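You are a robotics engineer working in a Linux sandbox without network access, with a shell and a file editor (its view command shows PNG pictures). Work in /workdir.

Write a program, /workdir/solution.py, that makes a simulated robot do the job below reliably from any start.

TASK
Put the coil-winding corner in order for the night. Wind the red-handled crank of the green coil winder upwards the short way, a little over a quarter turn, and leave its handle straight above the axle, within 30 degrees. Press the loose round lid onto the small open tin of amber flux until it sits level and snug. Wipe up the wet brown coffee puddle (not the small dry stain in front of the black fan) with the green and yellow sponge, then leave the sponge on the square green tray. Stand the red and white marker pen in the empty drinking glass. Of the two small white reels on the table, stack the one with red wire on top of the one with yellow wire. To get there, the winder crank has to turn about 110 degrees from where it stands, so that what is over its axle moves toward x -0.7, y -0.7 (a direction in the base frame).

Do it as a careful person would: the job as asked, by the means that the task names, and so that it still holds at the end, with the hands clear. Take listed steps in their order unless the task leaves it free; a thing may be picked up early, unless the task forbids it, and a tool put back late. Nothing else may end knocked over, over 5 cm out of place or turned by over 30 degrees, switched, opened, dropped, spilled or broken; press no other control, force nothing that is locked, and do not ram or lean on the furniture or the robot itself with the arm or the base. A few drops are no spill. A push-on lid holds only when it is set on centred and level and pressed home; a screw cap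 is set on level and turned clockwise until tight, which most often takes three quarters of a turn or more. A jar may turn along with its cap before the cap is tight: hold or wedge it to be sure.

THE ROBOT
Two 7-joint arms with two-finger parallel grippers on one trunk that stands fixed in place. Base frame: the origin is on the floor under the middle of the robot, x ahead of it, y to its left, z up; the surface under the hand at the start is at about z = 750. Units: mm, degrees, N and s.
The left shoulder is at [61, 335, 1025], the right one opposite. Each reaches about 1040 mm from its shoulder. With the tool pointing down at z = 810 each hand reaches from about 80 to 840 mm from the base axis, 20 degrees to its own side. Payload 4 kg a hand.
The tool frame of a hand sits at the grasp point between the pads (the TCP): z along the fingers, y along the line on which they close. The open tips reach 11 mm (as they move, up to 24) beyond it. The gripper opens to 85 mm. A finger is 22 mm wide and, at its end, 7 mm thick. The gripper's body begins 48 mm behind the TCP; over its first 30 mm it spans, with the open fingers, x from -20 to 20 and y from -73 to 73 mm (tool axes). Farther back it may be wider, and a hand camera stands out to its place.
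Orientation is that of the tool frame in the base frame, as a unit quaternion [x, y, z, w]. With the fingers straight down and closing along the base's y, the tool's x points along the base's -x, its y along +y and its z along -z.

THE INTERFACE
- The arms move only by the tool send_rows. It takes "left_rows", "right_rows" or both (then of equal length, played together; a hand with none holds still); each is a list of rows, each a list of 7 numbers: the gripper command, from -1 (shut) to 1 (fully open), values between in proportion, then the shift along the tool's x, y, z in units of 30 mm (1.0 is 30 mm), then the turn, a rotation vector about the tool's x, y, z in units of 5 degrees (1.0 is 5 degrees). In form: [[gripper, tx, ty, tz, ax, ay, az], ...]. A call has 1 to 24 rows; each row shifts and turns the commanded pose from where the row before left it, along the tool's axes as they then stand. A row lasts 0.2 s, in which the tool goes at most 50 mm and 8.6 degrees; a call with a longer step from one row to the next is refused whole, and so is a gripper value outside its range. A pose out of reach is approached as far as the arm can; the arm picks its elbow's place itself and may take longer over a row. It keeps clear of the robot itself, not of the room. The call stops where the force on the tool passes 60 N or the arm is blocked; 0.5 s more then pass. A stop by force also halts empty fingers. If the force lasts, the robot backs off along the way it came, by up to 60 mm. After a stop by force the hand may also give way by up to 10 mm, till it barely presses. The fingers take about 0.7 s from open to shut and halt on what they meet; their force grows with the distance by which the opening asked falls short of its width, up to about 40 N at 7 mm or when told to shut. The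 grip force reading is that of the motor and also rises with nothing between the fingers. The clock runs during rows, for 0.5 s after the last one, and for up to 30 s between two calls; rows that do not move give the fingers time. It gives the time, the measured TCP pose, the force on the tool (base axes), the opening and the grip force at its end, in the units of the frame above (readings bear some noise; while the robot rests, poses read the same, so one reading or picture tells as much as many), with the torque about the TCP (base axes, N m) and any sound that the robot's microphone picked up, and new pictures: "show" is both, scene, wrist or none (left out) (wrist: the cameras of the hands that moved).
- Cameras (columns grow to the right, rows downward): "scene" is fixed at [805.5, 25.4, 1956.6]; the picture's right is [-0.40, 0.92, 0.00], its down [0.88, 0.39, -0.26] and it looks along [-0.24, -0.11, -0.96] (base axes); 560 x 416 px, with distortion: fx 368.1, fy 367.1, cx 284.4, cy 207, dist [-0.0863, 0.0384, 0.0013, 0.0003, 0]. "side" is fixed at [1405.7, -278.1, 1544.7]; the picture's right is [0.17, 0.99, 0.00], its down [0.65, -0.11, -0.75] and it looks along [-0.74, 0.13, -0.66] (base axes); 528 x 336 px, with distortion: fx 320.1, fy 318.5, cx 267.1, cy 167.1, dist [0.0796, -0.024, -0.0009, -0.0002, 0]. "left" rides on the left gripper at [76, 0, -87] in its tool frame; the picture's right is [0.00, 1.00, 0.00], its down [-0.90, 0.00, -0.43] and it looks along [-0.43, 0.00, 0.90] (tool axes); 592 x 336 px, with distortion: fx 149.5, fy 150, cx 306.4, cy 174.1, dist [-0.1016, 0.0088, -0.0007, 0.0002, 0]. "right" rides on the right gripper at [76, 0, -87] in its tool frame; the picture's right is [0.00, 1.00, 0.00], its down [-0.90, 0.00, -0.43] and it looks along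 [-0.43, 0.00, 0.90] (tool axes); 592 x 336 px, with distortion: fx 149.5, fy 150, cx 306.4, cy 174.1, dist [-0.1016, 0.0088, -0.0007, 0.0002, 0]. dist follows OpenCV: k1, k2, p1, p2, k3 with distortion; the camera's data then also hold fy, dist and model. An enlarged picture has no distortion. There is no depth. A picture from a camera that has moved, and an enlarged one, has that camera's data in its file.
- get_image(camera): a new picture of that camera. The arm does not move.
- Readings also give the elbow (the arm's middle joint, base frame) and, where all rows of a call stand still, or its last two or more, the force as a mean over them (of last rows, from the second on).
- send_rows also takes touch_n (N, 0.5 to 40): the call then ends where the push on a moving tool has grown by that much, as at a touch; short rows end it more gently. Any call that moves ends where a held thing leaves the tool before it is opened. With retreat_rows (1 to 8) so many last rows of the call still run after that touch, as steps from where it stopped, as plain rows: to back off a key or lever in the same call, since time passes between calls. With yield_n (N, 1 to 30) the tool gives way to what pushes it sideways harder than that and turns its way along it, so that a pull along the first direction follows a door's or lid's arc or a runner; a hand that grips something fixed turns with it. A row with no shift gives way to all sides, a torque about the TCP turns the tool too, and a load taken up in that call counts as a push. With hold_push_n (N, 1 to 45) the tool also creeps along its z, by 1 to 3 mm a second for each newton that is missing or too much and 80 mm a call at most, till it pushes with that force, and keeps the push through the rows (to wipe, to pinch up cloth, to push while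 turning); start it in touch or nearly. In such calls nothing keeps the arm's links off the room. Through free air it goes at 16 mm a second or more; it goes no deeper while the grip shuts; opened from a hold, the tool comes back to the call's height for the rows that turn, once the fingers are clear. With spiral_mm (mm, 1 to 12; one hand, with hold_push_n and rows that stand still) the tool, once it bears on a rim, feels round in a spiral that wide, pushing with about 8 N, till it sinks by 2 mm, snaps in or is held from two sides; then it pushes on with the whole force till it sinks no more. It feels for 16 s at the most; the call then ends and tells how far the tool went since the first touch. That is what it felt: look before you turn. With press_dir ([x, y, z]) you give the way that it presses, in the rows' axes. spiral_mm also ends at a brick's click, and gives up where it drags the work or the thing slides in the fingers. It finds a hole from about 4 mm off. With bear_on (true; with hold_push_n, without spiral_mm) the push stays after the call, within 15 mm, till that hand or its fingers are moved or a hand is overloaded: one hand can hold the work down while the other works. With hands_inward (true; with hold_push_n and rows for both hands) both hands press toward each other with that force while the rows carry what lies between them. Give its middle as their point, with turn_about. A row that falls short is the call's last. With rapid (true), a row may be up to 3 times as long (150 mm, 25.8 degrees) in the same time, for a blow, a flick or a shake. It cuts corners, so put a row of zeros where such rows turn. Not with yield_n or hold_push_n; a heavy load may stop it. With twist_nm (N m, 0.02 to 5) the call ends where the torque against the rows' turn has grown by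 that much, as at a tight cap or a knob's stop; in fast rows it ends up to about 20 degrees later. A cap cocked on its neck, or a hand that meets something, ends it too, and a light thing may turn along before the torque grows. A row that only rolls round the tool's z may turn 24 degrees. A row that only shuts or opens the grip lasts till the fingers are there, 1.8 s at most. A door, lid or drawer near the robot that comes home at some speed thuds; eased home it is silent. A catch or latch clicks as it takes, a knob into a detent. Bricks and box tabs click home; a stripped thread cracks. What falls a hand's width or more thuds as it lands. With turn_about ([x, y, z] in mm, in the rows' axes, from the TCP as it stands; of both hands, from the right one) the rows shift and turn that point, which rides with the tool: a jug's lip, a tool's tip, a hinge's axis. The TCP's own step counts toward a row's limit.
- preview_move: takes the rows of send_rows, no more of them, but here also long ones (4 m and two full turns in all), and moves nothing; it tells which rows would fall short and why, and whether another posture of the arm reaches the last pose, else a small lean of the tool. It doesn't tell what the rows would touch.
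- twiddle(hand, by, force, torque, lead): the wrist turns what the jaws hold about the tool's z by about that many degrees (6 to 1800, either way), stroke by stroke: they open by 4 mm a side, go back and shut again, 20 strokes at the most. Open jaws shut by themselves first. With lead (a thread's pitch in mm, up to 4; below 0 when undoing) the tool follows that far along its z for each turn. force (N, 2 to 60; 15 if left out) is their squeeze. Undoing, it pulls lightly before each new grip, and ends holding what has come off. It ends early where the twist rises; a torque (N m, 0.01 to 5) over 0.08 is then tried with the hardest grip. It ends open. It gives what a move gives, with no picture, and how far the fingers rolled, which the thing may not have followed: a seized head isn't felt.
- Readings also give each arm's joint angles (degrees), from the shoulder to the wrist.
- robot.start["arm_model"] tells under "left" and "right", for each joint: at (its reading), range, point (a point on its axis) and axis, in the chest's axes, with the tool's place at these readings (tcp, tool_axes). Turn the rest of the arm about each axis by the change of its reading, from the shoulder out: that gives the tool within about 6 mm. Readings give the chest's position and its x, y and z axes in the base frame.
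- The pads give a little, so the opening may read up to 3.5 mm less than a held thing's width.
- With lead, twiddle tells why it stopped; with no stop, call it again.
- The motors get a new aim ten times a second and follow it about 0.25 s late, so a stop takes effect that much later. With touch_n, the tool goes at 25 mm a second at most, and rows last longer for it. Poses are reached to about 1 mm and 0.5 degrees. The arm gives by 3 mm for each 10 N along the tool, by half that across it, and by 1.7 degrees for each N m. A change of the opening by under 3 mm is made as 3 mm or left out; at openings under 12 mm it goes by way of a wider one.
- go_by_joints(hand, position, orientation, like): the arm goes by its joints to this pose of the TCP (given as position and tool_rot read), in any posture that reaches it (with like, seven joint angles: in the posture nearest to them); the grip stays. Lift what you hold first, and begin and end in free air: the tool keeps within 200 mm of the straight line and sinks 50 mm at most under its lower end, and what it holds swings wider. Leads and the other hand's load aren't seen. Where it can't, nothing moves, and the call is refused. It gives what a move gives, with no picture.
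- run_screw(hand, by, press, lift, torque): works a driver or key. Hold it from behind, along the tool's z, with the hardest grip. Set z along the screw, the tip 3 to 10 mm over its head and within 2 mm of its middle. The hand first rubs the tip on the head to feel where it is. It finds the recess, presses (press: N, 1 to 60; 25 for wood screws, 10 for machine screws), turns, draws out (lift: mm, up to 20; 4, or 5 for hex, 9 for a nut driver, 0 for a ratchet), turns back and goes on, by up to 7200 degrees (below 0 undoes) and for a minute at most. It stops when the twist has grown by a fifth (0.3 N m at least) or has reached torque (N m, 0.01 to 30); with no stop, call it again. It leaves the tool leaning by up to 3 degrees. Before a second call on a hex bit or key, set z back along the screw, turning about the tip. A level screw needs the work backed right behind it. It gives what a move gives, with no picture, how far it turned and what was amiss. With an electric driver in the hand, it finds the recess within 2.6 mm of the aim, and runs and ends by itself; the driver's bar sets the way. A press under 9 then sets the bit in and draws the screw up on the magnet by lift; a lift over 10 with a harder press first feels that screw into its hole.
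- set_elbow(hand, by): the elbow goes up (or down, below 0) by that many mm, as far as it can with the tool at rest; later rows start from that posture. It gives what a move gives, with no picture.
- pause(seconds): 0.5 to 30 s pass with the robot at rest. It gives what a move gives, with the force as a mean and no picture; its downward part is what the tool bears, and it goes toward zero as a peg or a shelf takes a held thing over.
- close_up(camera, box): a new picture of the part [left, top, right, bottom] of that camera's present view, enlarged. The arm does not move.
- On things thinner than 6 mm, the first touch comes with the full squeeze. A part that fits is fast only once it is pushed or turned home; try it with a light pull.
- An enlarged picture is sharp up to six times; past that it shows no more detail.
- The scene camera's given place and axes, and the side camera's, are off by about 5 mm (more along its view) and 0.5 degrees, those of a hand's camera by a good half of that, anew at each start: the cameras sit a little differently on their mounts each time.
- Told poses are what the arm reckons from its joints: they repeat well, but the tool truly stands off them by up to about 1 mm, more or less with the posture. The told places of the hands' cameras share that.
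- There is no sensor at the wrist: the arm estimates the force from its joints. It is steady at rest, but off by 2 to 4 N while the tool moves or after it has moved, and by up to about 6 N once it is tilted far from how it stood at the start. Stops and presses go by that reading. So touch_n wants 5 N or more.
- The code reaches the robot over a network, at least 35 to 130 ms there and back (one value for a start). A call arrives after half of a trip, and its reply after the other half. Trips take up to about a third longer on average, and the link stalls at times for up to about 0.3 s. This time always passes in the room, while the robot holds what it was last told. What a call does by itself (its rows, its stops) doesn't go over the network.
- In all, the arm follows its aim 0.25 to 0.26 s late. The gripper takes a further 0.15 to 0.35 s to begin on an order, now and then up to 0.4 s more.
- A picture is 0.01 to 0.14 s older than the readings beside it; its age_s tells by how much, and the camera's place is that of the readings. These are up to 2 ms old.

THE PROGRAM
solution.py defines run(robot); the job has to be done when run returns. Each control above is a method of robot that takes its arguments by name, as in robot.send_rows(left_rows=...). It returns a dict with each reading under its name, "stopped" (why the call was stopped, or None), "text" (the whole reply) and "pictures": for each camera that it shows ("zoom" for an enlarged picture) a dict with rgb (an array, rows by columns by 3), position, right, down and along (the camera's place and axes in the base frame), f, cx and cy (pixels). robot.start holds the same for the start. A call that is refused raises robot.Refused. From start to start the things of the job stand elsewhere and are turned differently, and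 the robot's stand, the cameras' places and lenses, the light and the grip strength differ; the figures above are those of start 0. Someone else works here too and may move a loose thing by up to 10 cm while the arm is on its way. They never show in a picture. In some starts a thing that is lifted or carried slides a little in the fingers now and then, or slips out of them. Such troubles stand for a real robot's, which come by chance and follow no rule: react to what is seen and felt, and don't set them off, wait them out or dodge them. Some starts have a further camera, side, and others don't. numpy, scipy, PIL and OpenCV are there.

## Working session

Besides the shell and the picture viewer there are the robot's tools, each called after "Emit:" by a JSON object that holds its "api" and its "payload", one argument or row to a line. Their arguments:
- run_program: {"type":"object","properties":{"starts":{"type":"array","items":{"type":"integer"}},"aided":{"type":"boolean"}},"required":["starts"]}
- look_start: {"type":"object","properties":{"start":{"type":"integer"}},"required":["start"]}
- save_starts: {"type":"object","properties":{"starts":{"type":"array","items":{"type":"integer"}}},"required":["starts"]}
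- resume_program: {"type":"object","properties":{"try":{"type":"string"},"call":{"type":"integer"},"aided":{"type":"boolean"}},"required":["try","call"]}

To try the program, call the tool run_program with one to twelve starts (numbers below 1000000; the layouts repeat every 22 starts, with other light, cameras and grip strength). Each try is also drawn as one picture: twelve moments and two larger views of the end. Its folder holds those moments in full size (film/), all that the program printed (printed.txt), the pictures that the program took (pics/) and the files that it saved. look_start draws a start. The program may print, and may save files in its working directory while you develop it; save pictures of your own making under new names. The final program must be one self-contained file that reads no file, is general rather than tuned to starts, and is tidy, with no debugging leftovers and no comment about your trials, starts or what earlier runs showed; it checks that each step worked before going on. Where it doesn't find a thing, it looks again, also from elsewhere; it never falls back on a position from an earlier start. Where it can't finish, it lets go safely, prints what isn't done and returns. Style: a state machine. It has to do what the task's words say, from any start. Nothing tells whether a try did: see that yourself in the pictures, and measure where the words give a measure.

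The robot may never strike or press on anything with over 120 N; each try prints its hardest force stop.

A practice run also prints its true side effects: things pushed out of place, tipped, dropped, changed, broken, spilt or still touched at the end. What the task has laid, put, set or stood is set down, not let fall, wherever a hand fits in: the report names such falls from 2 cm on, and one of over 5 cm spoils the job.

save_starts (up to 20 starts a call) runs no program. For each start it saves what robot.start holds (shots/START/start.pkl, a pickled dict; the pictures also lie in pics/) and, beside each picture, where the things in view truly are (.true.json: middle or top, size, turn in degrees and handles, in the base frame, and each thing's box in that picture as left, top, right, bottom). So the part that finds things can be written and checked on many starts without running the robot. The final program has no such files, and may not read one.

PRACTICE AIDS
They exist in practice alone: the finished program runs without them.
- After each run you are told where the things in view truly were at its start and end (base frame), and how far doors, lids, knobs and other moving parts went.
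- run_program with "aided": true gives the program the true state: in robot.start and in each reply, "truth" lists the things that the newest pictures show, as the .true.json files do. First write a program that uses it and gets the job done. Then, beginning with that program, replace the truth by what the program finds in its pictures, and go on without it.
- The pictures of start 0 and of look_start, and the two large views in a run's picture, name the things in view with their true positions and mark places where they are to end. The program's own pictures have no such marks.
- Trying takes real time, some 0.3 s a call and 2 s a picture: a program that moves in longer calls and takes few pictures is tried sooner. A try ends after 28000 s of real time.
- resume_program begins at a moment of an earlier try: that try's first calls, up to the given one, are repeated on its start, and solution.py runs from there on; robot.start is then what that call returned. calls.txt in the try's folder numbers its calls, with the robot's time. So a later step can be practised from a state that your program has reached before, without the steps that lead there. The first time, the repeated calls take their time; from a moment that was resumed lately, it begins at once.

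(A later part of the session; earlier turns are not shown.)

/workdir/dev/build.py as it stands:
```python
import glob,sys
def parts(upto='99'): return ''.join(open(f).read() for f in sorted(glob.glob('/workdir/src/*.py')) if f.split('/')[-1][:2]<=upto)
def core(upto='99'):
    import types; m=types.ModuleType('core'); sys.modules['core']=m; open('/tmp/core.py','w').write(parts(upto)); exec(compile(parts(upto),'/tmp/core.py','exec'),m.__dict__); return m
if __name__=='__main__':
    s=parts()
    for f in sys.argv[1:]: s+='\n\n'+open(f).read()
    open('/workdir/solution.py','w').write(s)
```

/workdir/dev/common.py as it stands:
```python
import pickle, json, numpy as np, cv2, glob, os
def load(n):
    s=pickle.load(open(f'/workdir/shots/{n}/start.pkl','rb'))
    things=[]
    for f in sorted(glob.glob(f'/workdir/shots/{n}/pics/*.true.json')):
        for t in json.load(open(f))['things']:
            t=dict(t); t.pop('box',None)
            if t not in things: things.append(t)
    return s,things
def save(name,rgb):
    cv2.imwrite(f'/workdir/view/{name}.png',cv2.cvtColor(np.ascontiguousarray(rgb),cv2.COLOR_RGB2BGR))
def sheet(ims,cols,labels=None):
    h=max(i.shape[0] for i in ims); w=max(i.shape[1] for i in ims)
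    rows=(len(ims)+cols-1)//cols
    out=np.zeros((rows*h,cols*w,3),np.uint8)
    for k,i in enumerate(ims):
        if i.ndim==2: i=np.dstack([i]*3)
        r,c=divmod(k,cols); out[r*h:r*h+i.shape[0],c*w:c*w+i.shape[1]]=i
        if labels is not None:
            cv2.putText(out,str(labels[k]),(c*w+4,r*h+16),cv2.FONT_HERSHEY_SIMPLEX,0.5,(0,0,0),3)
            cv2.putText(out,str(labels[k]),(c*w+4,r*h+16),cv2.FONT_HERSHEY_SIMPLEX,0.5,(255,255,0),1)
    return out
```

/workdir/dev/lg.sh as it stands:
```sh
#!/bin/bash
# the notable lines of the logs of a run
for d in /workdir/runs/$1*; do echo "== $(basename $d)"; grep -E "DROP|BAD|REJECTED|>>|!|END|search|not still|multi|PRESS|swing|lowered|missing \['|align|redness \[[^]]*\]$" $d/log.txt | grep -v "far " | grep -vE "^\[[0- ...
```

Emit:
{"api": "run_program", "payload": {
  "starts": [134,135,138,139,141,142,143,145,148,151,152,153],
  "aided": true
}}

```text
start 134: the program ran to its end; ended at 339 s after 222 calls; force stops 0; side effects: none; picture: runs/024_start134/film.png
truly, at the start (base frame, mm): winder crank middle [561.0, 297.0, 839.0], turned to 70.0 degrees (shut 0.0, open 360.0); flux tin middle [707.0, -292.0, 761.0], turned 162.0 degrees; sponge middle [587.0, 50.0, 766.0]; pin tray middle [731.0, -153.0, 760.0], turned -159.0 degrees; marker pen middle [885.0, -460.0, 759.0], turned 60.0 degrees; rinsing glass middle [878.0, -301.0, 796.0], turned -110.0 degrees; wire reel middle [395.0, 93.0, 768.0], turned -72.0 degrees; wire reel middle [496.0, 207.0, 768.0], turned 123.0 degrees; counter reset button middle [541.0, 301.0, 876.0], slid to -0.0 (shut 0.0, open 2.0); copper wire spool middle [673.0, 331.0, 812.0], turned to 0.0 degrees (shut 0.0, open 360.0); fan rotor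 middle [768.0, 146.0, 842.0], turned to 0.0 degrees (shut 0.0, open 360.0); flux tin lid middle [573.0, -134.0, 754.0], turned -45.0 degrees; alcohol dispenser middle [615.0, 502.0, 793.0], turned -45.0 degrees; fume fan middle [760.0, 138.0, 829.0], turned -45.0 degrees; fume fan switch middle [734.0, 112.0, 780.0], turned to 8.0 degrees (shut 8.0, open -8.0); fume fan cord middle [734.0, 348.0, 762.0]
truly, at the end (base frame, mm): winder crank middle [549.0, 285.0, 862.0], turned to 179.4 degrees (shut 0.0, open 360.0); flux tin middle [707.0, -292.0, 761.0], turned 162.0 degrees; sponge middle [729.0, -154.0, 768.0]; pin tray middle [729.0, -154.0, 760.0], turned -159.0 degrees; marker pen middle [877.0, -298.0, 829.0], turned -64.0 degrees; rinsing glass middle [878.0, -301.0, 796.0], turned -110.0 degrees; wire reel middle [495.0, 207.0, 804.0], turned -74.0 degrees; wire reel middle [496.0, 207.0, 768.0], turned 123.0 degrees; counter reset button middle [541.0, 301.0, 876.0], slid to -0.0 (shut 0.0, open 2.0); alcohol dispenser middle [615.0, 502.0, 793.0], turned -45.0 degrees; copper wire spool middle [673.0, 331.0, 812.0], turned to 26.1 degrees (shut 0.0, open 360.0)
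truly, parts that move: winder crank turns from 0 (shut) to 360 (open) degrees: 70 at the start, 69.9 to 179.4 on the way, 179.4 at the end; counter reset button slides from 0 (shut) to 2 (open) mm: -0 at the start, -0 to -0 on the way, -0 at the end; copper wire spool turns from 0 (shut) to 360 (open) degrees: 0 at the start, 0 to 26.1 on the way, 26.1 at the end; fan rotor turns from 0 (shut) to 360 (open) degrees: 0 at the start, 0 to 0 on the way, 0 at the end; fume fan switch turns from 8 (shut) to -8 (open) degrees: 8 at the start, 8 to 8 on the way, 8 at the end; soldering station heater switch turns from 8 (shut) to -8 (open) degrees: 8 at the start, 8 to 8 on the way, 8 at the end; heat dial turns from -120 (shut) to 120 (open) degrees: -60 at the start, -60 to -60 on the way, -60 at the end; volts dial turns from -120 (shut) to 120 (open) degrees: 0 at the start, 0 to 0 on the way, 0 at the end

start 135: the program ran to its end; ended at 329 s after 240 calls; force stops 0; side effects: none; picture: runs/024_start135/film.png
truly, at the start (base frame, mm): winder crank middle [525.0, 261.0, 839.0], turned to 70.0 degrees (shut 0.0, open 360.0); flux tin middle [511.0, -81.0, 761.0], turned -62.0 degrees; sponge middle [571.0, 18.0, 766.0]; pin tray middle [690.0, -193.0, 760.0], turned -131.0 degrees; marker pen middle [900.0, -547.0, 759.0], turned -12.0 degrees; rinsing glass middle [912.0, -372.0, 796.0], turned 172.0 degrees; wire reel middle [463.0, 79.0, 768.0], turned -17.0 degrees; wire reel middle [438.0, 334.0, 768.0], turned -20.0 degrees; counter reset button middle [505.0, 265.0, 876.0], slid to -0.0 (shut 0.0, open 2.0); copper wire spool middle [638.0, 296.0, 812.0], turned to 0.0 degrees (shut 0.0, open 360.0); flux tin lid middle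 [537.0, -169.0, 754.0], turned -45.0 degrees; fan rotor middle [733.0, 111.0, 842.0], turned to 0.0 degrees (shut 0.0, open 360.0); fume fan switch middle [698.0, 76.0, 780.0], turned to 8.0 degrees (shut 8.0, open -8.0); fume fan middle [725.0, 103.0, 829.0], turned -45.0 degrees
truly, at the end (base frame, mm): winder crank middle [514.0, 250.0, 862.0], turned to 180.5 degrees (shut 0.0, open 360.0); flux tin middle [513.0, -81.0, 761.0], turned -61.0 degrees; sponge middle [689.0, -192.0, 768.0]; pin tray middle [688.0, -193.0, 760.0], turned -131.0 degrees; marker pen middle [908.0, -372.0, 829.0], turned 25.0 degrees; rinsing glass middle [912.0, -372.0, 796.0], turned 172.0 degrees; wire reel middle [438.0, 336.0, 804.0], turned 156.0 degrees; wire reel middle [438.0, 334.0, 768.0], turned -20.0 degrees; counter reset button middle [505.0, 265.0, 876.0], slid to -0.0 (shut 0.0, open 2.0); alcohol dispenser middle [580.0, 467.0, 793.0], turned -45.0 degrees; copper wire spool middle [638.0, 296.0, 812.0], turned to 25.5 degrees (shut 0.0, open 360.0); fume fan plug middle [720.0, 465.0, 795.0], turned -45.0 degrees
truly, parts that move: winder crank turns from 0 (shut) to 360 (open) degrees: 70 at the start, 69.9 to 180.5 on the way, 180.5 at the end; counter reset button slides from 0 (shut) to 2 (open) mm: -0 at the start, -0 to -0 on the way, -0 at the end; copper wire spool turns from 0 (shut) to 360 (open) degrees: 0 at the start, 0 to 25.5 on the way, 25.5 at the end; fan rotor turns from 0 (shut) to 360 (open) degrees: 0 at the start, 0 to 0 on the way, 0 at the end; fume fan switch turns from 8 (shut) to -8 (open) degrees: 8 at the start, 8 to 8 on the way, 8 at the end; soldering station heater switch turns from 8 (shut) to -8 (open) degrees: 8 at the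 start, 8 to 8 on the way, 8 at the end; heat dial turns from -120 (shut) to 120 (open) degrees: -60 at the start, -60 to -60 on the way, -60 at the end; volts dial turns from -120 (shut) to 120 (open) degrees: 0 at the start, 0 to 0 on the way, 0 at the end

start 138: the program ran to its end; ended at 302 s after 213 calls; force stops 0; side effects: none; picture: runs/024_start138/film.png
truly, at the start (base frame, mm): winder crank middle [525.0, 261.0, 839.0], turned to 70.0 degrees (shut 0.0, open 360.0); flux tin middle [590.0, -75.0, 761.0], turned 56.0 degrees; sponge middle [540.0, 10.0, 766.0]; pin tray middle [716.0, -192.0, 760.0], turned -148.0 degrees; marker pen middle [846.0, -365.0, 759.0], turned 55.0 degrees; rinsing glass middle [926.0, -397.0, 796.0], turned -127.0 degrees; wire reel middle [320.0, 26.0, 768.0], turned 42.0 degrees; wire reel middle [361.0, 122.0, 768.0], turned 144.0 degrees; counter reset button middle [506.0, 265.0, 876.0], slid to -0.0 (shut 0.0, open 2.0); copper wire spool middle [638.0, 296.0, 812.0], turned to 0.0 degrees (shut 0.0, open 360.0); flux tin lid middle [537.0, -170.0, 754.0], turned -45.0 degrees; fan rotor middle [733.0, 110.0, 842.0], turned to 0.0 degrees (shut 0.0, open 360.0); fume fan switch middle [698.0, 76.0, 780.0], turned to 8.0 degrees (shut 8.0, open -8.0); fume fan middle [725.0, 103.0, 829.0], turned -45.0 degrees; fume fan cord middle [699.0, 313.0, 762.0]
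truly, at the end (base frame, mm): winder crank middle [514.0, 250.0, 862.0], turned to 178.1 degrees (shut 0.0, open 360.0); flux tin middle [592.0, -74.0, 761.0], turned 56.0 degrees; sponge middle [714.0, -191.0, 768.0]; pin tray middle [716.0, -191.0, 760.0], turned -148.0 degrees; marker pen middle [928.0, -396.0, 829.0], turned -50.0 degrees; rinsing glass middle [926.0, -397.0, 796.0], turned -127.0 degrees; wire reel middle [361.0, 122.0, 804.0], turned 67.0 degrees; wire reel middle [361.0, 122.0, 768.0], turned 144.0 degrees; counter reset button middle [506.0, 265.0, 876.0], slid to -0.0 (shut 0.0, open 2.0); alcohol dispenser middle [580.0, 467.0, 793.0], turned -45.0 degrees; copper wire spool middle [638.0, 296.0, 812.0], turned to 25.3 degrees (shut 0.0, open 360.0); fume fan plug middle [721.0, 465.0, 795.0], turned -45.0 degrees
truly, parts that move: winder crank turns from 0 (shut) to 360 (open) degrees: 70 at the start, 69.9 to 178.1 on the way, 178.1 at the end; counter reset button slides from 0 (shut) to 2 (open) mm: -0 at the start, -0 to -0 on the way, -0 at the end; copper wire spool turns from 0 (shut) to 360 (open) degrees: 0 at the start, 0 to 25.3 on the way, 25.3 at the end; fan rotor turns from 0 (shut) to 360 (open) degrees: 0 at the start, 0 to 0 on the way, 0 at the end; fume fan switch turns from 8 (shut) to -8 (open) degrees: 8 at the start, 8 to 8 on the way, 8 at the end; soldering station heater switch turns from 8 (shut) to -8 (open) degrees: 8 at the start, 8 to 8 on the way, 8 at the end; heat dial turns from -120 (shut) to 120 (open) degrees: -60 at the start, -60 to -60 on the way, -60 at the end; soldering station power switch turns from 8 (shut) to -8 (open) degrees: 8 at the start, 8 to 8 on the way, 8 at the end

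start 139: the program ran to its end; ended at 425 s after 270 calls; force stops 0; side effects: none; picture: runs/024_start139/film.png
truly, at the start (base frame, mm): winder crank middle [561.0, 296.0, 839.0], turned to 70.0 degrees (shut 0.0, open 360.0); flux tin middle [653.0, -83.0, 761.0], turned -135.0 degrees; sponge middle [631.0, 50.0, 766.0]; pin tray middle [738.0, -169.0, 760.0], turned -144.0 degrees; marker pen middle [706.0, -317.0, 759.0], turned 177.0 degrees; rinsing glass middle [936.0, -352.0, 796.0], turned 51.0 degrees; wire reel middle [383.0, 119.0, 768.0], turned 55.0 degrees; wire reel middle [429.0, 341.0, 768.0], turned 23.0 degrees; counter reset button middle [541.0, 301.0, 876.0], slid to -0.0 (shut 0.0, open 2.0); copper wire spool middle [673.0, 331.0, 812.0], turned to 0.0 degrees (shut 0.0, open 360.0)
truly, at the end (base frame, mm): winder crank middle [548.0, 284.0, 862.0], turned to 184.1 degrees (shut 0.0, open 360.0); flux tin middle [654.0, -83.0, 761.0], turned -135.0 degrees; sponge middle [735.0, -169.0, 768.0]; pin tray middle [736.0, -170.0, 760.0], turned -144.0 degrees; marker pen middle [943.0, -351.0, 829.0], turned 33.0 degrees; rinsing glass middle [936.0, -352.0, 796.0], turned 51.0 degrees; wire reel middle [429.0, 342.0, 804.0], turned 107.0 degrees; wire reel middle [429.0, 341.0, 768.0], turned 23.0 degrees; counter reset button middle [541.0, 301.0, 876.0], slid to -0.0 (shut 0.0, open 2.0); alcohol dispenser middle [615.0, 502.0, 793.0], turned -45.0 degrees; copper wire spool middle [673.0, 331.0, 812.0], turned to 27.4 degrees (shut 0.0, open 360.0)
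truly, parts that move: winder crank turns from 0 (shut) to 360 (open) degrees: 70 at the start, 69.9 to 184.1 on the way, 184.1 at the end; counter reset button slides from 0 (shut) to 2 (open) mm: -0 at the start, -0 to -0 on the way, -0 at the end; copper wire spool turns from 0 (shut) to 360 (open) degrees: 0 at the start, 0 to 27.4 on the way, 27.4 at the end; fan rotor turns from 0 (shut) to 360 (open) degrees: 0 at the start, 0 to 0 on the way, 0 at the end; fume fan switch turns from 8 (shut) to -8 (open) degrees: 8 at the start, 8 to 8 on the way, 8 at the end; soldering station heater switch turns from 8 (shut) to -8 (open) degrees: 8 at the start, 8 to 8 on the way, 8 at the end; heat dial turns from -120 (shut) to 120 (open) degrees: -60 at the start, -60 to -60 on the way, -60 at the end; volts dial turns from -120 (shut) to 120 (open) degrees: 0 at the start, 0 to 0 on the way, 0 at the end
STACK_REEL: the red reel slipped out of the fingers

start 141: the program ran to its end; ended at 359 s after 255 calls; force stops 0; side effects: none; picture: runs/024_start141/film.png
truly, at the start (base frame, mm): winder crank middle [561.0, 226.0, 839.0], turned to 70.0 degrees (shut 0.0, open 360.0); flux tin middle [677.0, -120.0, 761.0], turned 125.0 degrees; sponge middle [605.0, -23.0, 766.0]; pin tray middle [729.0, -249.0, 760.0], turned 9.0 degrees; marker pen middle [854.0, -500.0, 759.0], turned -117.0 degrees; rinsing glass middle [936.0, -381.0, 796.0], turned -47.0 degrees; wire reel middle [484.0, 99.0, 768.0], turned -40.0 degrees; wire reel middle [324.0, 17.0, 768.0], turned -101.0 degrees; counter reset button middle [541.0, 230.0, 876.0], slid to -0.0 (shut 0.0, open 2.0); copper wire spool middle [673.0, 260.0, 812.0], turned to 0.0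 degrees (shut 0.0, open 360.0); flux tin lid middle [573.0, -205.0, 754.0], turned -45.0 degrees; fan rotor middle [768.0, 75.0, 842.0], turned to 0.0 degrees (shut 0.0, open 360.0)
truly, at the end (base frame, mm): winder crank middle [549.0, 215.0, 862.0], turned to 179.3 degrees (shut 0.0, open 360.0); flux tin middle [680.0, -119.0, 761.0], turned 124.0 degrees; sponge middle [728.0, -251.0, 768.0]; pin tray middle [728.0, -250.0, 760.0], turned 9.0 degrees; marker pen middle [939.0, -378.0, 829.0], turned -70.0 degrees; rinsing glass middle [936.0, -381.0, 796.0], turned -47.0 degrees; wire reel middle [325.0, 17.0, 804.0], turned -37.0 degrees; wire reel middle [324.0, 17.0, 768.0], turned -101.0 degrees; alcohol dispenser middle [615.0, 432.0, 793.0], turned -45.0 degrees; counter reset button middle [541.0, 230.0, 876.0], slid to -0.0 (shut 0.0, open 2.0)
truly, parts that move: winder crank turns from 0 (shut) to 360 (open) degrees: 70 at the start, 70 to 179.3 on the way, 179.3 at the end; counter reset button slides from 0 (shut) to 2 (open) mm: -0 at the start, -0 to -0 on the way, -0 at the end; copper wire spool turns from 0 (shut) to 360 (open) degrees: 0 at the start, 0 to 26.2 on the way, 26.2 at the end; fan rotor turns from 0 (shut) to 360 (open) degrees: 0 at the start, 0 to 0 on the way, 0 at the end; fume fan switch turns from 8 (shut) to -8 (open) degrees: 8 at the start, 8 to 8 on the way, 8 at the end; soldering station heater switch turns from 8 (shut) to -8 (open) degrees: 8 at the start, 8 to 8 on the way, 8 at the end; heat dial turns from -120 (shut) to 120 (open) degrees: -60 at the start, -60 to -60 on the way, -60 at the end; volts dial turns from -120 (shut) to 120 (open) degrees: 0 at the start, 0 to 0 on the way, 0 at the end
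STAND_PEN: the pen slipped out of the fingers

start 142: the program ran to its end; ended at 348 s after 237 calls; force stops 0; side effects: none; picture: runs/024_start142/film.png
truly, at the start (base frame, mm): winder crank middle [525.0, 261.0, 839.0], turned to 70.0 degrees (shut 0.0, open 360.0); flux tin middle [727.0, -176.0, 761.0], turned 129.0 degrees; sponge middle [556.0, -9.0, 766.0]; pin tray middle [613.0, -276.0, 760.0], turned 175.0 degrees; marker pen middle [759.0, -370.0, 759.0], turned -10.0 degrees; rinsing glass middle [912.0, -449.0, 796.0], turned -156.0 degrees; wire reel middle [330.0, 64.0, 768.0], turned 116.0 degrees; wire reel middle [407.0, 180.0, 768.0], turned -69.0 degrees; counter reset button middle [505.0, 265.0, 876.0], slid to -0.0 (shut 0.0, open 2.0); copper wire spool middle [638.0, 296.0, 812.0], turned to 0.0 degrees (shut 0.0, open 360.0); fan rotor middle [733.0, 111.0, 842.0], turned to 0.0 degrees (shut 0.0, open 360.0); flux tin lid middle [537.0, -169.0, 754.0], turned -45.0 degrees; fume fan switch middle [698.0, 76.0, 780.0], turned to 8.0 degrees (shut 8.0, open -8.0); fume fan middle [725.0, 103.0, 829.0], turned -45.0 degrees; fume fan cord middle [699.0, 313.0, 762.0]; alcohol dispenser middle [580.0, 467.0, 793.0], turned -45.0 degrees
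truly, at the end (base frame, mm): winder crank middle [514.0, 250.0, 862.0], turned to 179.4 degrees (shut 0.0, open 360.0); flux tin middle [728.0, -176.0, 761.0], turned 129.0 degrees; sponge middle [612.0, -279.0, 768.0]; pin tray middle [612.0, -277.0, 760.0], turned 175.0 degrees; marker pen middle [909.0, -449.0, 829.0], turned 25.0 degrees; rinsing glass middle [912.0, -449.0, 796.0], turned -156.0 degrees; wire reel middle [407.0, 180.0, 804.0], turned 115.0 degrees; wire reel middle [407.0, 180.0, 768.0], turned -69.0 degrees; counter reset button middle [505.0, 265.0, 876.0], slid to -0.0 (shut 0.0, open 2.0); alcohol dispenser middle [580.0, 467.0, 793.0], turned -45.0 degrees; copper wire spool middle [638.0, 296.0, 812.0], turned to 25.9 degrees (shut 0.0, open 360.0); fume fan plug middle [720.0, 465.0, 795.0], turned -45.0 degrees
truly, parts that move: winder crank turns from 0 (shut) to 360 (open) degrees: 70 at the start, 69.9 to 179.4 on the way, 179.4 at the end; counter reset button slides from 0 (shut) to 2 (open) mm: -0 at the start, -0 to -0 on the way, -0 at the end; copper wire spool turns from 0 (shut) to 360 (open) degrees: 0 at the start, 0 to 25.9 on the way, 25.9 at the end; fan rotor turns from 0 (shut) to 360 (open) degrees: 0 at the start, 0 to 0 on the way, 0 at the end; fume fan switch turns from 8 (shut) to -8 (open) degrees: 8 at the start, 8 to 8 on the way, 8 at the end; soldering station heater switch turns from 8 (shut) to -8 (open) degrees: 8 at the start, 8 to 8 on the way, 8 at the end; heat dial turns from -120 (shut) to 120 (open) degrees: -60 at the start, -60 to -60 on the way, -60 at the end; volts dial turns from -120 (shut) to 120 (open) degrees: 0 at the start, 0 to 0 on the way, 0 at the end
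STACK_REEL: the red reel slipped out of the fingers

start 143: the program ran to its end; ended at 266 s after 207 calls; force stops 0; side effects: none; picture: runs/024_start143/film.png
truly, at the start (base frame, mm): winder crank middle [490.0, 297.0, 839.0], turned to 70.0 degrees (shut 0.0, open 360.0); flux tin middle [445.0, -87.0, 761.0], turned -127.0 degrees; sponge middle [494.0, 45.0, 766.0]; pin tray middle [654.0, -155.0, 760.0], turned 24.0 degrees; marker pen middle [722.0, -386.0, 759.0], turned -48.0 degrees; rinsing glass middle [792.0, -339.0, 796.0], turned 166.0 degrees; wire reel middle [443.0, 161.0, 768.0], turned -116.0 degrees; wire reel middle [268.0, 105.0, 768.0], turned 49.0 degrees; counter reset button middle [470.0, 301.0, 876.0], slid to -0.0 (shut 0.0, open 2.0); flux tin lid middle [502.0, -134.0, 754.0], turned -45.0 degrees; copper wire spool middle [602.0, 331.0, 812.0], turned to 0.0 degrees (shut 0.0, open 360.0); fan rotor middle [697.0, 146.0, 842.0], turned to 0.0 degrees (shut 0.0, open 360.0); fume fan middle [689.0, 138.0, 829.0], turned -45.0 degrees; fume fan switch middle [663.0, 112.0, 780.0], turned to 8.0 degrees (shut 8.0, open -8.0)
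truly, at the end (base frame, mm): winder crank middle [478.0, 285.0, 862.0], turned to 180.6 degrees (shut 0.0, open 360.0); flux tin middle [445.0, -87.0, 761.0], turned -127.0 degrees; sponge middle [651.0, -156.0, 768.0]; pin tray middle [651.0, -156.0, 760.0], turned 24.0 degrees; marker pen middle [789.0, -343.0, 829.0], turned 55.0 degrees; rinsing glass middle [792.0, -339.0, 796.0], turned 166.0 degrees; wire reel middle [269.0, 105.0, 804.0], turned -126.0 degrees; wire reel middle [268.0, 106.0, 768.0], turned 49.0 degrees; counter reset button middle [470.0, 301.0, 876.0], slid to -0.0 (shut 0.0, open 2.0); alcohol dispenser middle [544.0, 502.0, 793.0], turned -45.0 degrees; copper wire spool middle [602.0, 331.0, 812.0], turned to 26.1 degrees (shut 0.0, open 360.0); fume fan plug middle [685.0, 500.0, 795.0], turned -45.0 degrees; fume fan cord middle [663.0, 348.0, 762.0]
truly, parts that move: winder crank turns from 0 (shut) to 360 (open) degrees: 70 at the start, 69.9 to 180.6 on the way, 180.6 at the end; counter reset button slides from 0 (shut) to 2 (open) mm: -0 at the start, -0 to -0 on the way, -0 at the end; copper wire spool turns from 0 (shut) to 360 (open) degrees: 0 at the start, 0 to 26.1 on the way, 26.1 at the end; fan rotor turns from 0 (shut) to 360 (open) degrees: 0 at the start, 0 to 0 on the way, 0 at the end; fume fan switch turns from 8 (shut) to -8 (open) degrees: 8 at the start, 8 to 8 on the way, 8 at the end; soldering station heater switch turns from 8 (shut) to -8 (open) degrees: 8 at the start, 8 to 8 on the way, 8 at the end; heat dial turns from -120 (shut) to 120 (open) degrees: -60 at the start, -60 to -60 on the way, -60 at the end; volts dial turns from -120 (shut) to 120 (open) degrees: 0 at the start, 0 to 0 on the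 way, 0 at the end

start 145: the program ran to its end; ended at 300 s after 219 calls; force stops 0; side effects: none; picture: runs/024_start145/film.png
truly, at the start (base frame, mm): winder crank middle [656.0, 313.0, 839.0], turned to 70.0 degrees (shut 0.0, open 360.0); flux tin middle [455.0, 19.0, 761.0], turned 103.0 degrees; sponge middle [500.0, 120.0, 766.0]; pin tray middle [443.0, -149.0, 760.0], turned 73.0 degrees; marker pen middle [477.0, -492.0, 759.0], turned 40.0 degrees; rinsing glass middle [496.0, -384.0, 796.0], turned 179.0 degrees; wire reel middle [535.0, 306.0, 768.0], turned 169.0 degrees; wire reel middle [413.0, 289.0, 768.0], turned -111.0 degrees; counter reset button middle [645.0, 330.0, 876.0], slid to -0.0 (shut 0.0, open 2.0); flux tin lid middle [360.0, 0.0, 754.0], turned -90.0 degrees; copper wire spool middle [760.0, 258.0, 812.0], turned to 0.0 degrees (shut 0.0, open 360.0); fan rotor middle [696.0, 60.0, 842.0], turned to 0.0 degrees (shut 0.0, open 360.0); soldering station heater switch middle [653.0, -88.0, 829.0], turned to 8.0 degrees (shut 8.0, open -8.0); heat dial middle [655.0, -142.0, 834.0], turned to -60.0 degrees (shut -120.0, open 120.0); fume fan switch middle [648.0, 60.0, 780.0], turned to 8.0 degrees (shut 8.0, open -8.0); soldering iron cord middle [561.0, -125.0, 757.0]
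truly, at the end (base frame, mm): winder crank middle [641.0, 313.0, 862.0], turned to 177.7 degrees (shut 0.0, open 360.0); flux tin middle [455.0, 18.0, 761.0], turned 103.0 degrees; sponge middle [445.0, -151.0, 768.0]; pin tray middle [443.0, -150.0, 760.0], turned 73.0 degrees; marker pen middle [496.0, -380.0, 829.0], turned -82.0 degrees; rinsing glass middle [496.0, -384.0, 796.0], turned 179.0 degrees; wire reel middle [414.0, 290.0, 804.0], turned -161.0 degrees; wire reel middle [413.0, 289.0, 768.0], turned -111.0 degrees; volts dial middle [606.0, -444.0, 805.0], turned to 0.0 degrees (shut -120.0, open 120.0); arm switch middle [585.0, -628.0, 800.0], turned to 8.0 degrees (shut 8.0, open -8.0); counter reset button middle [645.0, 330.0, 876.0], slid to -0.0 (shut 0.0, open 2.0); banana plug middle [598.0, -487.0, 770.0], turned -90.0 degrees; power lead middle [618.0, -551.0, 786.0]; power lead middle [620.0, -562.0, 788.0]; auto switch middle [585.0, -662.0, 800.0], turned to 8.0 degrees (shut 8.0, open -8.0); driver power plug middle [653.0, -626.0, 817.0], turned -90.0 degrees
truly, parts that move: winder crank turns from 0 (shut) to 360 (open) degrees: 70 at the start, 70 to 177.7 on the way, 177.7 at the end; counter reset button slides from 0 (shut) to 2 (open) mm: -0 at the start, -0 to -0 on the way, -0 at the end; copper wire spool turns from 0 (shut) to 360 (open) degrees: 0 at the start, 0 to 26.8 on the way, 26.8 at the end; fan rotor turns from 0 (shut) to 360 (open) degrees: 0 at the start, 0 to 0 on the way, 0 at the end; soldering station heater switch turns from 8 (shut) to -8 (open) degrees: 8 at the start, 8 to 8 on the way, 8 at the end; heat dial turns from -120 (shut) to 120 (open) degrees: -60 at the start, -60 to -60 on the way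, -60 at the end; fume fan switch turns from 8 (shut) to -8 (open) degrees: 8 at the start, 8 to 8 on the way, 8 at the end; soldering station power switch turns from 8 (shut) to -8 (open) degrees: 8 at the start, 8 to 8 on the way, 8 at the end

start 148: the program ran to its end; ended at 309 s after 228 calls; force stops 0; side effects: none; picture: runs/024_start148/film.png
truly, at the start (base frame, mm): winder crank middle [806.0, 163.0, 839.0], turned to 70.0 degrees (shut 0.0, open 360.0); flux tin middle [649.0, -134.0, 761.0], turned 94.0 degrees; sponge middle [656.0, -19.0, 766.0]; pin tray middle [559.0, -284.0, 760.0], turned -115.0 degrees; marker pen middle [576.0, -566.0, 759.0], turned 46.0 degrees; rinsing glass middle [529.0, -418.0, 796.0], turned -25.0 degrees; wire reel middle [828.0, 90.0, 768.0], turned 121.0 degrees; wire reel middle [847.0, 337.0, 768.0], turned -173.0 degrees; flux tin lid middle [510.0, -150.0, 754.0], turned -90.0 degrees; soldering iron cord middle [711.0, -275.0, 757.0]; heat dial middle [805.0, -292.0, 834.0], turned to -60.0 degrees (shut -120.0, open 120.0); soldering station heater switch middle [803.0, -238.0, 829.0], turned to 8.0 degrees (shut 8.0, open -8.0); soldering iron middle [804.0, -395.0, 790.0], turned -90.0 degrees
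truly, at the end (base frame, mm): winder crank middle [794.0, 163.0, 861.0], turned to 165.1 degrees (shut 0.0, open 360.0); flux tin middle [650.0, -133.0, 761.0], turned 94.0 degrees; sponge middle [557.0, -286.0, 768.0]; pin tray middle [558.0, -284.0, 760.0], turned -115.0 degrees; marker pen middle [527.0, -422.0, 829.0], turned 65.0 degrees; rinsing glass middle [529.0, -418.0, 796.0], turned -25.0 degrees; wire reel middle [846.0, 338.0, 804.0], turned 25.0 degrees; wire reel middle [847.0, 337.0, 768.0], turned -173.0 degrees
truly, parts that move: winder crank turns from 0 (shut) to 360 (open) degrees: 70 at the start, 70 to 175.8 on the way, 165.1 at the end; heat dial turns from -120 (shut) to 120 (open) degrees: -60 at the start, -60 to -60 on the way, -60 at the end; soldering station heater switch turns from 8 (shut) to -8 (open) degrees: 8 at the start, 8 to 8 on the way, 8 at the end; soldering station power switch turns from 8 (shut) to -8 (open) degrees: 8 at the start, 8 to 8 on the way, 8 at the end; counter reset button slides from 0 (shut) to 2 (open) mm: -0 at the start, -0 to -0 on the way, -0 at the end; copper wire spool turns from 0 (shut) to 360 (open) degrees: 0 at the start, 0 to 26.9 on the way, 26.9 at the end; fan rotor turns from 0 (shut) to 360 (open) degrees: 0 at the start, 0 to 0 on the way, 0 at the end; fume fan switch turns from 8 (shut) to -8 (open) degrees: 8 at the start, 8 to 8 on the way, 8 at the end

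start 151: the program ran to its end; ended at 301 s after 214 calls; force stops 0; side effects: none; picture: runs/024_start151/film.png
truly, at the start (base frame, mm): winder crank middle [525.0, 261.0, 839.0], turned to 70.0 degrees (shut 0.0, open 360.0); flux tin middle [585.0, -68.0, 761.0], turned -91.0 degrees; sponge middle [561.0, 37.0, 766.0]; pin tray middle [687.0, -220.0, 760.0], turned -157.0 degrees; marker pen middle [646.0, -348.0, 759.0], turned -52.0 degrees; rinsing glass middle [916.0, -468.0, 796.0], turned -34.0 degrees; wire reel middle [496.0, 105.0, 768.0], turned 35.0 degrees; wire reel middle [337.0, 234.0, 768.0], turned 98.0 degrees; counter reset button middle [505.0, 265.0, 876.0], slid to -0.0 (shut 0.0, open 2.0); flux tin lid middle [537.0, -169.0, 754.0], turned -45.0 degrees; copper wire spool middle [638.0, 296.0, 812.0], turned to 0.0 degrees (shut 0.0, open 360.0); fan rotor middle [733.0, 111.0, 842.0], turned to 0.0 degrees (shut 0.0, open 360.0); alcohol dispenser middle [580.0, 467.0, 793.0], turned -45.0 degrees
truly, at the end (base frame, mm): winder crank middle [513.0, 249.0, 862.0], turned to 182.5 degrees (shut 0.0, open 360.0); flux tin middle [586.0, -69.0, 761.0], turned -91.0 degrees; sponge middle [686.0, -222.0, 768.0]; pin tray middle [685.0, -220.0, 760.0], turned -157.0 degrees; marker pen middle [915.0, -468.0, 829.0], turned -42.0 degrees; rinsing glass middle [916.0, -468.0, 796.0], turned -34.0 degrees; wire reel middle [337.0, 235.0, 804.0], turned 55.0 degrees; wire reel middle [337.0, 234.0, 768.0], turned 98.0 degrees; counter reset button middle [505.0, 265.0, 876.0], slid to -0.0 (shut 0.0, open 2.0); alcohol dispenser middle [580.0, 467.0, 793.0], turned -45.0 degrees; copper wire spool middle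 [638.0, 296.0, 812.0], turned to 27.5 degrees (shut 0.0, open 360.0); fume fan plug middle [720.0, 465.0, 795.0], turned -45.0 degrees
truly, parts that move: winder crank turns from 0 (shut) to 360 (open) degrees: 70 at the start, 69.9 to 182.5 on the way, 182.5 at the end; counter reset button slides from 0 (shut) to 2 (open) mm: -0 at the start, -0 to -0 on the way, -0 at the end; copper wire spool turns from 0 (shut) to 360 (open) degrees: 0 at the start, 0 to 27.5 on the way, 27.5 at the end; fan rotor turns from 0 (shut) to 360 (open) degrees: 0 at the start, 0 to 0 on the way, 0 at the end; fume fan switch turns from 8 (shut) to -8 (open) degrees: 8 at the start, 8 to 8 on the way, 8 at the end; soldering station heater switch turns from 8 (shut) to -8 (open) degrees: 8 at the start, 8 to 8 on the way, 8 at the end; heat dial turns from -120 (shut) to 120 (open) degrees: -60 at the start, -60 to -60 on the way, -60 at the end; volts dial turns from -120 (shut) to 120 (open) degrees: 0 at the start, 0 to 0 on the way, 0 at the end

start 152: the program ran to its end; ended at 382 s after 282 calls; force stops 0; side effects: none; picture: runs/024_start152/film.png
truly, at the start (base frame, mm): winder crank middle [606.0, 263.0, 839.0], turned to 70.0 degrees (shut 0.0, open 360.0); flux tin middle [496.0, -34.0, 761.0], turned 172.0 degrees; sponge middle [516.0, 76.0, 766.0]; pin tray middle [390.0, -171.0, 760.0], turned 20.0 degrees; marker pen middle [394.0, -528.0, 759.0], turned -27.0 degrees; rinsing glass middle [363.0, -423.0, 796.0], turned -89.0 degrees; wire reel middle [514.0, 216.0, 768.0], turned -4.0 degrees; wire reel middle [449.0, 350.0, 768.0], turned -133.0 degrees; counter reset button middle [595.0, 280.0, 876.0], slid to -0.0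 (shut 0.0, open 2.0); copper wire spool middle [710.0, 208.0, 812.0], turned to 0.0 degrees (shut 0.0, open 360.0); flux tin lid middle [310.0, -50.0, 754.0], turned -90.0 degrees; fan rotor middle [646.0, 10.0, 842.0], turned to 0.0 degrees (shut 0.0, open 360.0); soldering station heater switch middle [603.0, -138.0, 829.0], turned to 8.0 degrees (shut 8.0, open -8.0); heat dial middle [605.0, -192.0, 834.0], turned to -60.0 degrees (shut -120.0, open 120.0); fume fan switch middle [598.0, 10.0, 780.0], turned to 8.0 degrees (shut 8.0, open -8.0); fume fan middle [635.0, 10.0, 829.0], turned -90.0 degrees
truly, at the end (base frame, mm): winder crank middle [589.0, 263.0, 862.0], turned to 183.3 degrees (shut 0.0, open 360.0); flux tin middle [496.0, -35.0, 761.0], turned 173.0 degrees; sponge middle [389.0, -171.0, 768.0]; pin tray middle [390.0, -171.0, 760.0], turned 20.0 degrees; marker pen middle [364.0, -418.0, 829.0], turned 90.0 degrees; rinsing glass middle [363.0, -423.0, 796.0], turned -89.0 degrees; wire reel middle [449.0, 349.0, 804.0], turned 12.0 degrees; wire reel middle [449.0, 350.0, 768.0], turned -133.0 degrees; volts dial middle [556.0, -494.0, 805.0], turned to 0.0 degrees (shut -120.0, open 120.0); banana plug middle [548.0, -518.0, 770.0], turned -90.0 degrees; banana plug middle [548.0, -537.0, 770.0], turned -90.0 degrees; supply power switch middle [561.0, -449.0, 780.0], turned to 8.0 degrees (shut 8.0, open -8.0); bench power supply middle [629.0, -490.0, 812.0], turned -90.0 degrees; power lead middle [568.0, -601.0, 786.0]; counter reset button middle [595.0, 280.0, 876.0], slid to -0.0 (shut 0.0, open 2.0); power lead middle [570.0, -611.0, 788.0]
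truly, parts that move: winder crank turns from 0 (shut) to 360 (open) degrees: 70 at the start, 69.8 to 183.3 on the way, 183.3 at the end; counter reset button slides from 0 (shut) to 2 (open) mm: -0 at the start, -0 to -0 on the way, -0 at the end; copper wire spool turns from 0 (shut) to 360 (open) degrees: 0 at the start, 0 to 27.8 on the way, 27.8 at the end; fan rotor turns from 0 (shut) to 360 (open) degrees: 0 at the start, 0 to 0 on the way, 0 at the end; soldering station heater switch turns from 8 (shut) to -8 (open) degrees: 8 at the start, 8 to 8 on the way, 8 at the end; heat dial turns from -120 (shut) to 120 (open) degrees: -60 at the start, -60 to -60 on the way, -60 at the end; fume fan switch turns from 8 (shut) to -8 (open) degrees: 8 at the start, 8 to 8 on the way, 8 at the end; soldering station power switch turns from 8 (shut) to -8 (open) degrees: 8 at the start, 8 to 8 on the way, 8 at the end
TAKE_REEL: the red reel slipped out of the fingers
STACK_REEL: the red reel slipped out of the fingers

start 153: the program ran to its end; ended at 365 s after 254 calls; force stops 0; side effects: none; picture: runs/024_start153/film.png
truly, at the start (base frame, mm): winder crank middle [525.0, 261.0, 839.0], turned to 70.0 degrees (shut 0.0, open 360.0); flux tin middle [516.0, -72.0, 761.0], turned -60.0 degrees; sponge middle [568.0, 21.0, 766.0]; pin tray middle [694.0, -238.0, 760.0], turned 106.0 degrees; marker pen middle [696.0, -394.0, 759.0], turned -47.0 degrees; rinsing glass middle [907.0, -403.0, 796.0], turned 102.0 degrees; wire reel middle [568.0, 203.0, 768.0], turned -97.0 degrees; wire reel middle [385.0, 340.0, 768.0], turned -68.0 degrees; counter reset button middle [505.0, 265.0, 876.0], slid to -0.0 (shut 0.0, open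 2.0); flux tin lid middle [537.0, -169.0, 754.0], turned -45.0 degrees; copper wire spool middle [638.0, 296.0, 812.0], turned to 0.0 degrees (shut 0.0, open 360.0)
truly, at the end (base frame, mm): winder crank middle [514.0, 250.0, 862.0], turned to 177.3 degrees (shut 0.0, open 360.0); flux tin middle [516.0, -72.0, 761.0], turned -60.0 degrees; sponge middle [693.0, -240.0, 768.0]; pin tray middle [693.0, -238.0, 760.0], turned 105.0 degrees; marker pen middle [906.0, -401.0, 829.0], turned -39.0 degrees; rinsing glass middle [907.0, -403.0, 796.0], turned 102.0 degrees; wire reel middle [385.0, 339.0, 804.0], turned -116.0 degrees; wire reel middle [385.0, 340.0, 768.0], turned -68.0 degrees; counter reset button middle [505.0, 265.0, 876.0], slid to -0.0 (shut 0.0, open 2.0); alcohol dispenser middle [580.0, 467.0, 793.0], turned -45.0 degrees; copper wire spool middle [638.0, 296.0, 812.0], turned to 25.2 degrees (shut 0.0, open 360.0); fume fan plug middle [720.0, 465.0, 795.0], turned -45.0 degrees
truly, parts that move: winder crank turns from 0 (shut) to 360 (open) degrees: 70 at the start, 70 to 177.3 on the way, 177.3 at the end; counter reset button slides from 0 (shut) to 2 (open) mm: -0 at the start, -0 to -0 on the way, -0 at the end; copper wire spool turns from 0 (shut) to 360 (open) degrees: 0 at the start, 0 to 25.2 on the way, 25.2 at the end; fan rotor turns from 0 (shut) to 360 (open) degrees: 0 at the start, 0 to 0 on the way, 0 at the end; fume fan switch turns from 8 (shut) to -8 (open) degrees: 8 at the start, 8 to 8 on the way, 8 at the end; heat dial turns from -120 (shut) to 120 (open) degrees: -60 at the start, -60 to -60 on the way, -60 at the end; soldering station heater switch turns from 8 (shut) to -8 (open) degrees: 8 at the start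, 8 to 8 on the way, 8 at the end; soldering station power switch turns from 8 (shut) to -8 (open) degrees: 8 at the start, 8 to 8 on the way, 8 at the end
```

```bash
cd /workdir/dev; bash lg.sh 024 | sed 's/lowered [a-z ]* -\?[0-9.]* snap\( thud\)*|//g; s/align[^|]*|//; s/redness[^|]*|//g' | cut -c1-1100
```

```text
== 024_start134
 lowered lid -3.1 |    END t=338 real=766 cpu=84 []|
== 024_start135
     END t=328 real=766 cpu=91 []|
== 024_start138
 lowered lid -4.6 | PRESS|    END t=301 real=692 cpu=90 []|
== 024_start139
 swing-rise left | swing left 9s | lowered lid -4.4 | PRESS|    ! 332.6 [] stopped in row 6 (right hand): the held thing left the tool; the commanded pose is now the| >> STACK_REEL: the red reel slipped out of the fingers| search red reel scene [385.0, 180.0, 750.0] 50|  END t=424 real=896 cpu=120 []|
== 024_start141
 lowered lid -4.6 | PRESS|  ! 204.5 [] stopped in row 6 (right hand): the held thing left the tool; the commanded pose is now the| >> STAND_PEN: the pen slipped out of the fingers| search pen scene [848.0, -523.0, 750.0] 41|   52 look red reel r w0.05 o0.07 c0.00 s1.00 e[-45.6, 45.7, -0.0] BAD| search red reel right [533.0, 43.0, 750.0] 54| END t=358 real=756 cpu=112 []|
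== 024_start142
 lowered lid -3.9 |    ! 267.2 [] stopped in row 5 (right hand): the held thing left the tool; the commanded pose is now the| >> STACK_REEL: the red reel slipped out of the fingers| not still there: pen w0.81 o0.71 c1.00 s1.00| search red reel scene [330.0, 102.0, 750.0] 49|  END t=347 real=737 cpu=115 []|
== 024_start143
     END t=265 real=627 cpu=72 []|
== 024_start145
 swing-rise left | swing left 8s |     END t=299 real=684 cpu=75 []|
== 024_start148
 lowered lid -4.3 | PRESS|    END t=309 real=669 cpu=72 []|
== 024_start151
 lowered lid -4.0 | PRESS|    END t=300 real=663 cpu=76 []|
== 024_start152
     >> TAKE_REEL: the red reel slipped out of the fingers| search red reel scene [512.0, 211.0, 750.0] 48|  52 look red reel l w0.06 o0.08 c0.00 s1.00 e[26.3, -51.2, 0.0] BAD| search red reel left [486.0, 259.0, 750.0] 54| 57 held red reel w0.36 o0.41 c0.27 s0.88 multi 0.61 by [0.6, -3.7, 27.8] 0deg e[0.6, 0.8, 3.6]| ! 313.3 [] stopped in row 1 (left hand): the held thing left the tool; the commanded pose is now the | >> STACK_REEL: the red reel slipped out of the fingers| search red reel scene [489.0, 253.0, 750.0] 59|  66 held red reel w0.59 o0.66 c0.44 s0.92 multi 0.72 by [-0.7, 0.1, 11.7] -2deg e[-1.0, -0.2, 1.5]| END t=381 real=850 cpu=121 []|
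== 024_start153
 search yellow reel scene False 17|[8] survey missing ['yellow reel'] doubts [] wet 1089  search yellow reel left False 18| search yellow reel right False 19| search yellow reel right [567.0, 203.0, 750.0] 21|   44 look pen r w0.57 o0.52 c0.65 s0.86 e[20.9, -21.2, 0.0] BAD| search pen right [677.0, -348.0, 750.0] 46|   END t=364 real=820 cpu=98 []|
```

```bash
cd /workdir/runs; for s in 134 138 139 141 142 148 151; do echo == $s; sed -n '/held lid/,/TAKE_SPONGE/p' 024_start$s/log.txt | grep -v "look tin" | cut -c1-130; done; sed -n '/TAKE_REEL/,$p' 024_start148/log.txt | cut -c1-130
```

```text
== 134
  22 held lid w0.93 o0.93 c0.94 s0.98  by [-0.5, -0.0, -0.6] -0deg e[-1.4, 0.2, -1.1]
  24 held lid w0.92 o0.91 c0.93 s0.98  by [0.0, 0.0, -0.0] 0deg e[-0.3, 0.4, -1.6]
  lowered lid -3.1 
   ! 115.0 ['heard: snap'] 
  26 look lid r w0.84 o0.79 c0.95 s1.00 e[0.6, -0.4, 0.8] 
[119] TAKE_SPONGE
== 138
  20 held lid w0.96 o0.95 c1.00 s0.99  by [0.4, -0.0, 0.5] 0deg e[-0.3, -0.8, -0.4] tilt1
  22 held lid w0.96 o0.93 c1.00 s0.99  by [-0.0, -0.1, 0.1] -0deg e[-0.3, -0.4, -0.4]
  lowered lid -4.6 
  24 look lid r w0.90 o0.84 c1.00 s1.00 e[-0.6, -0.4, -0.1] 
  PRESS
   ! 134.9 ['heard: snap'] 
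  25 look lid r w0.88 o0.83 c1.00 s0.98 e[-0.4, -1.4, -1.0] 
[141] TAKE_SPONGE
== 139
  20 held lid w0.92 o0.89 c1.00 s1.00  by [-0.3, 0.1, 0.3] 0deg e[1.2, 0.7, -0.4] tilt1
  22 held lid w0.94 o0.91 c1.00 s0.99  by [0.1, -0.1, -0.1] -0deg e[1.6, 1.0, -0.2]
  lowered lid -4.4 
  24 look lid r w0.81 o0.73 c0.97 s1.00 e[-0.7, 1.3, -0.5] 
  PRESS
   ! 137.8 ['heard: snap'] 
  25 look lid r w0.89 o0.85 c0.98 s1.00 e[-0.2, 1.9, -0.0] 
[144] TAKE_SPONGE
== 141
  21 held lid w0.94 o0.93 c0.94 s1.00  by [0.5, 0.1, 0.0] -0deg e[-0.4, 0.3, 0.4] tilt1
  23 held lid w0.91 o0.90 c0.94 s1.00  by [-0.0, 0.0, 0.0] -0deg e[-0.5, 0.1, 0.2]
  lowered lid -4.6 
  25 look lid r w0.83 o0.77 c0.96 s1.00 e[-0.0, -1.5, -1.4] 
  PRESS
   ! 126.4 ['heard: snap'] 
  26 look lid r w0.84 o0.79 c0.96 s1.00 e[-0.5, -1.3, -1.6] 
[132] TAKE_SPONGE
== 142
  21 held lid w0.92 o0.89 c0.97 s0.98  by [-0.6, 0.0, -0.5] 0deg e[0.1, 0.5, -1.2]
  23 held lid w0.95 o0.93 c0.98 s0.98  by [0.1, 0.0, -0.0] -0deg e[0.3, 0.7, -0.4]
  lowered lid -3.9 
   ! 112.8 ['heard: snap'] 
  25 look lid r w0.91 o0.88 c0.95 s0.96 e[1.3, 0.0, -0.3] 
[118] TAKE_SPONGE
== 148
  23 held lid w0.92 o0.90 c0.97 s0.99  by [-0.4, -0.1, -0.1] -0deg e[0.5, -0.2, -0.8]
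  25 held lid w0.97 o0.97 c0.97 s0.99  by [-0.1, -0.1, 0.1] -0deg e[0.2, -0.3, -0.8]
  lowered lid -4.3 
  27 look lid r w0.88 o0.85 c0.94 s1.00 e[-0.7, 0.6, -1.2] 
  PRESS
   ! 138.7 ['heard: snap'] 
  28 look lid r w0.83 o0.78 c0.94 s1.00 e[-0.0, -0.0, -0.7] 
[144] TAKE_SPONGE
== 151
  23 held lid w0.97 o0.96 c1.00 s1.00  by [-0.4, 0.0, -0.1] -0deg e[0.6, -0.1, -1.1]
  25 held lid w0.99 o0.98 c1.00 s1.00  by [-0.0, 0.1, -0.0] -0deg e[0.3, -0.8, -0.3] tilt1
  lowered lid -4.0 
  27 look lid l w0.96 o0.95 c1.00 s1.00 e[0.4, 0.0, 0.5] 
  PRESS
   ! 128.9 ['heard: snap'] 
  28 look lid l w0.96 o0.94 c1.00 s1.00 e[-0.1, -0.4, 0.1] 
[134] TAKE_SPONGE
[240] TAKE_REEL
  46 look yellow reel r w0.80 o0.79 c0.82 s1.00 e[1.0, -0.5, 0.0] 
  47 look red reel l w0.81 o0.80 c0.82 s1.00 e[-0.2, -0.6, 0.0] 
  redness [-0.35, 0.28]
  48 look red reel l w0.83 o0.85 c0.78 s0.92 e[1.7, 0.9, 0.0] 
  49 look red reel l w0.84 o0.83 c0.85 s0.88 e[0.7, 1.3, 0.0] 
  grip red reel left p-70 r0 cost10.9 gap4
  50 held red reel w0.86 o0.94 c0.70 s0.95  by [-0.9, -0.0, 0.0] 1deg e[-0.5, 0.2, -0.1]
  51 look yellow reel l w0.78 o0.76 c0.83 s1.00 e[3.6, -1.2, 0.0] 
  52 held red reel w0.87 o0.96 c0.70 s0.89  by [-0.7, 0.1, -0.6] 3deg e[-0.2, -0.4, 0.4] tilt2
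  53 look yellow reel l w0.62 o0.94 c0.00 s0.55 e[0.6, -0.0, 0.0] 
  lowered red reel -0.4  snap
  54 look red reel l w0.85 o0.87 c0.80 s0.96 e[-0.0, 0.0, -0.9] 
[304] REVIEW
  wet scene 0 
[309] survey missing [] doubts [] wet 0 redness [0.85, -0.65]
[309] FINISH
END t=309 real=669 cpu=72 []
```

```bash
cd /workdir/dev; python3 yv.py 600 024_start148/47,48,49,50
```

```text
(no output)
```

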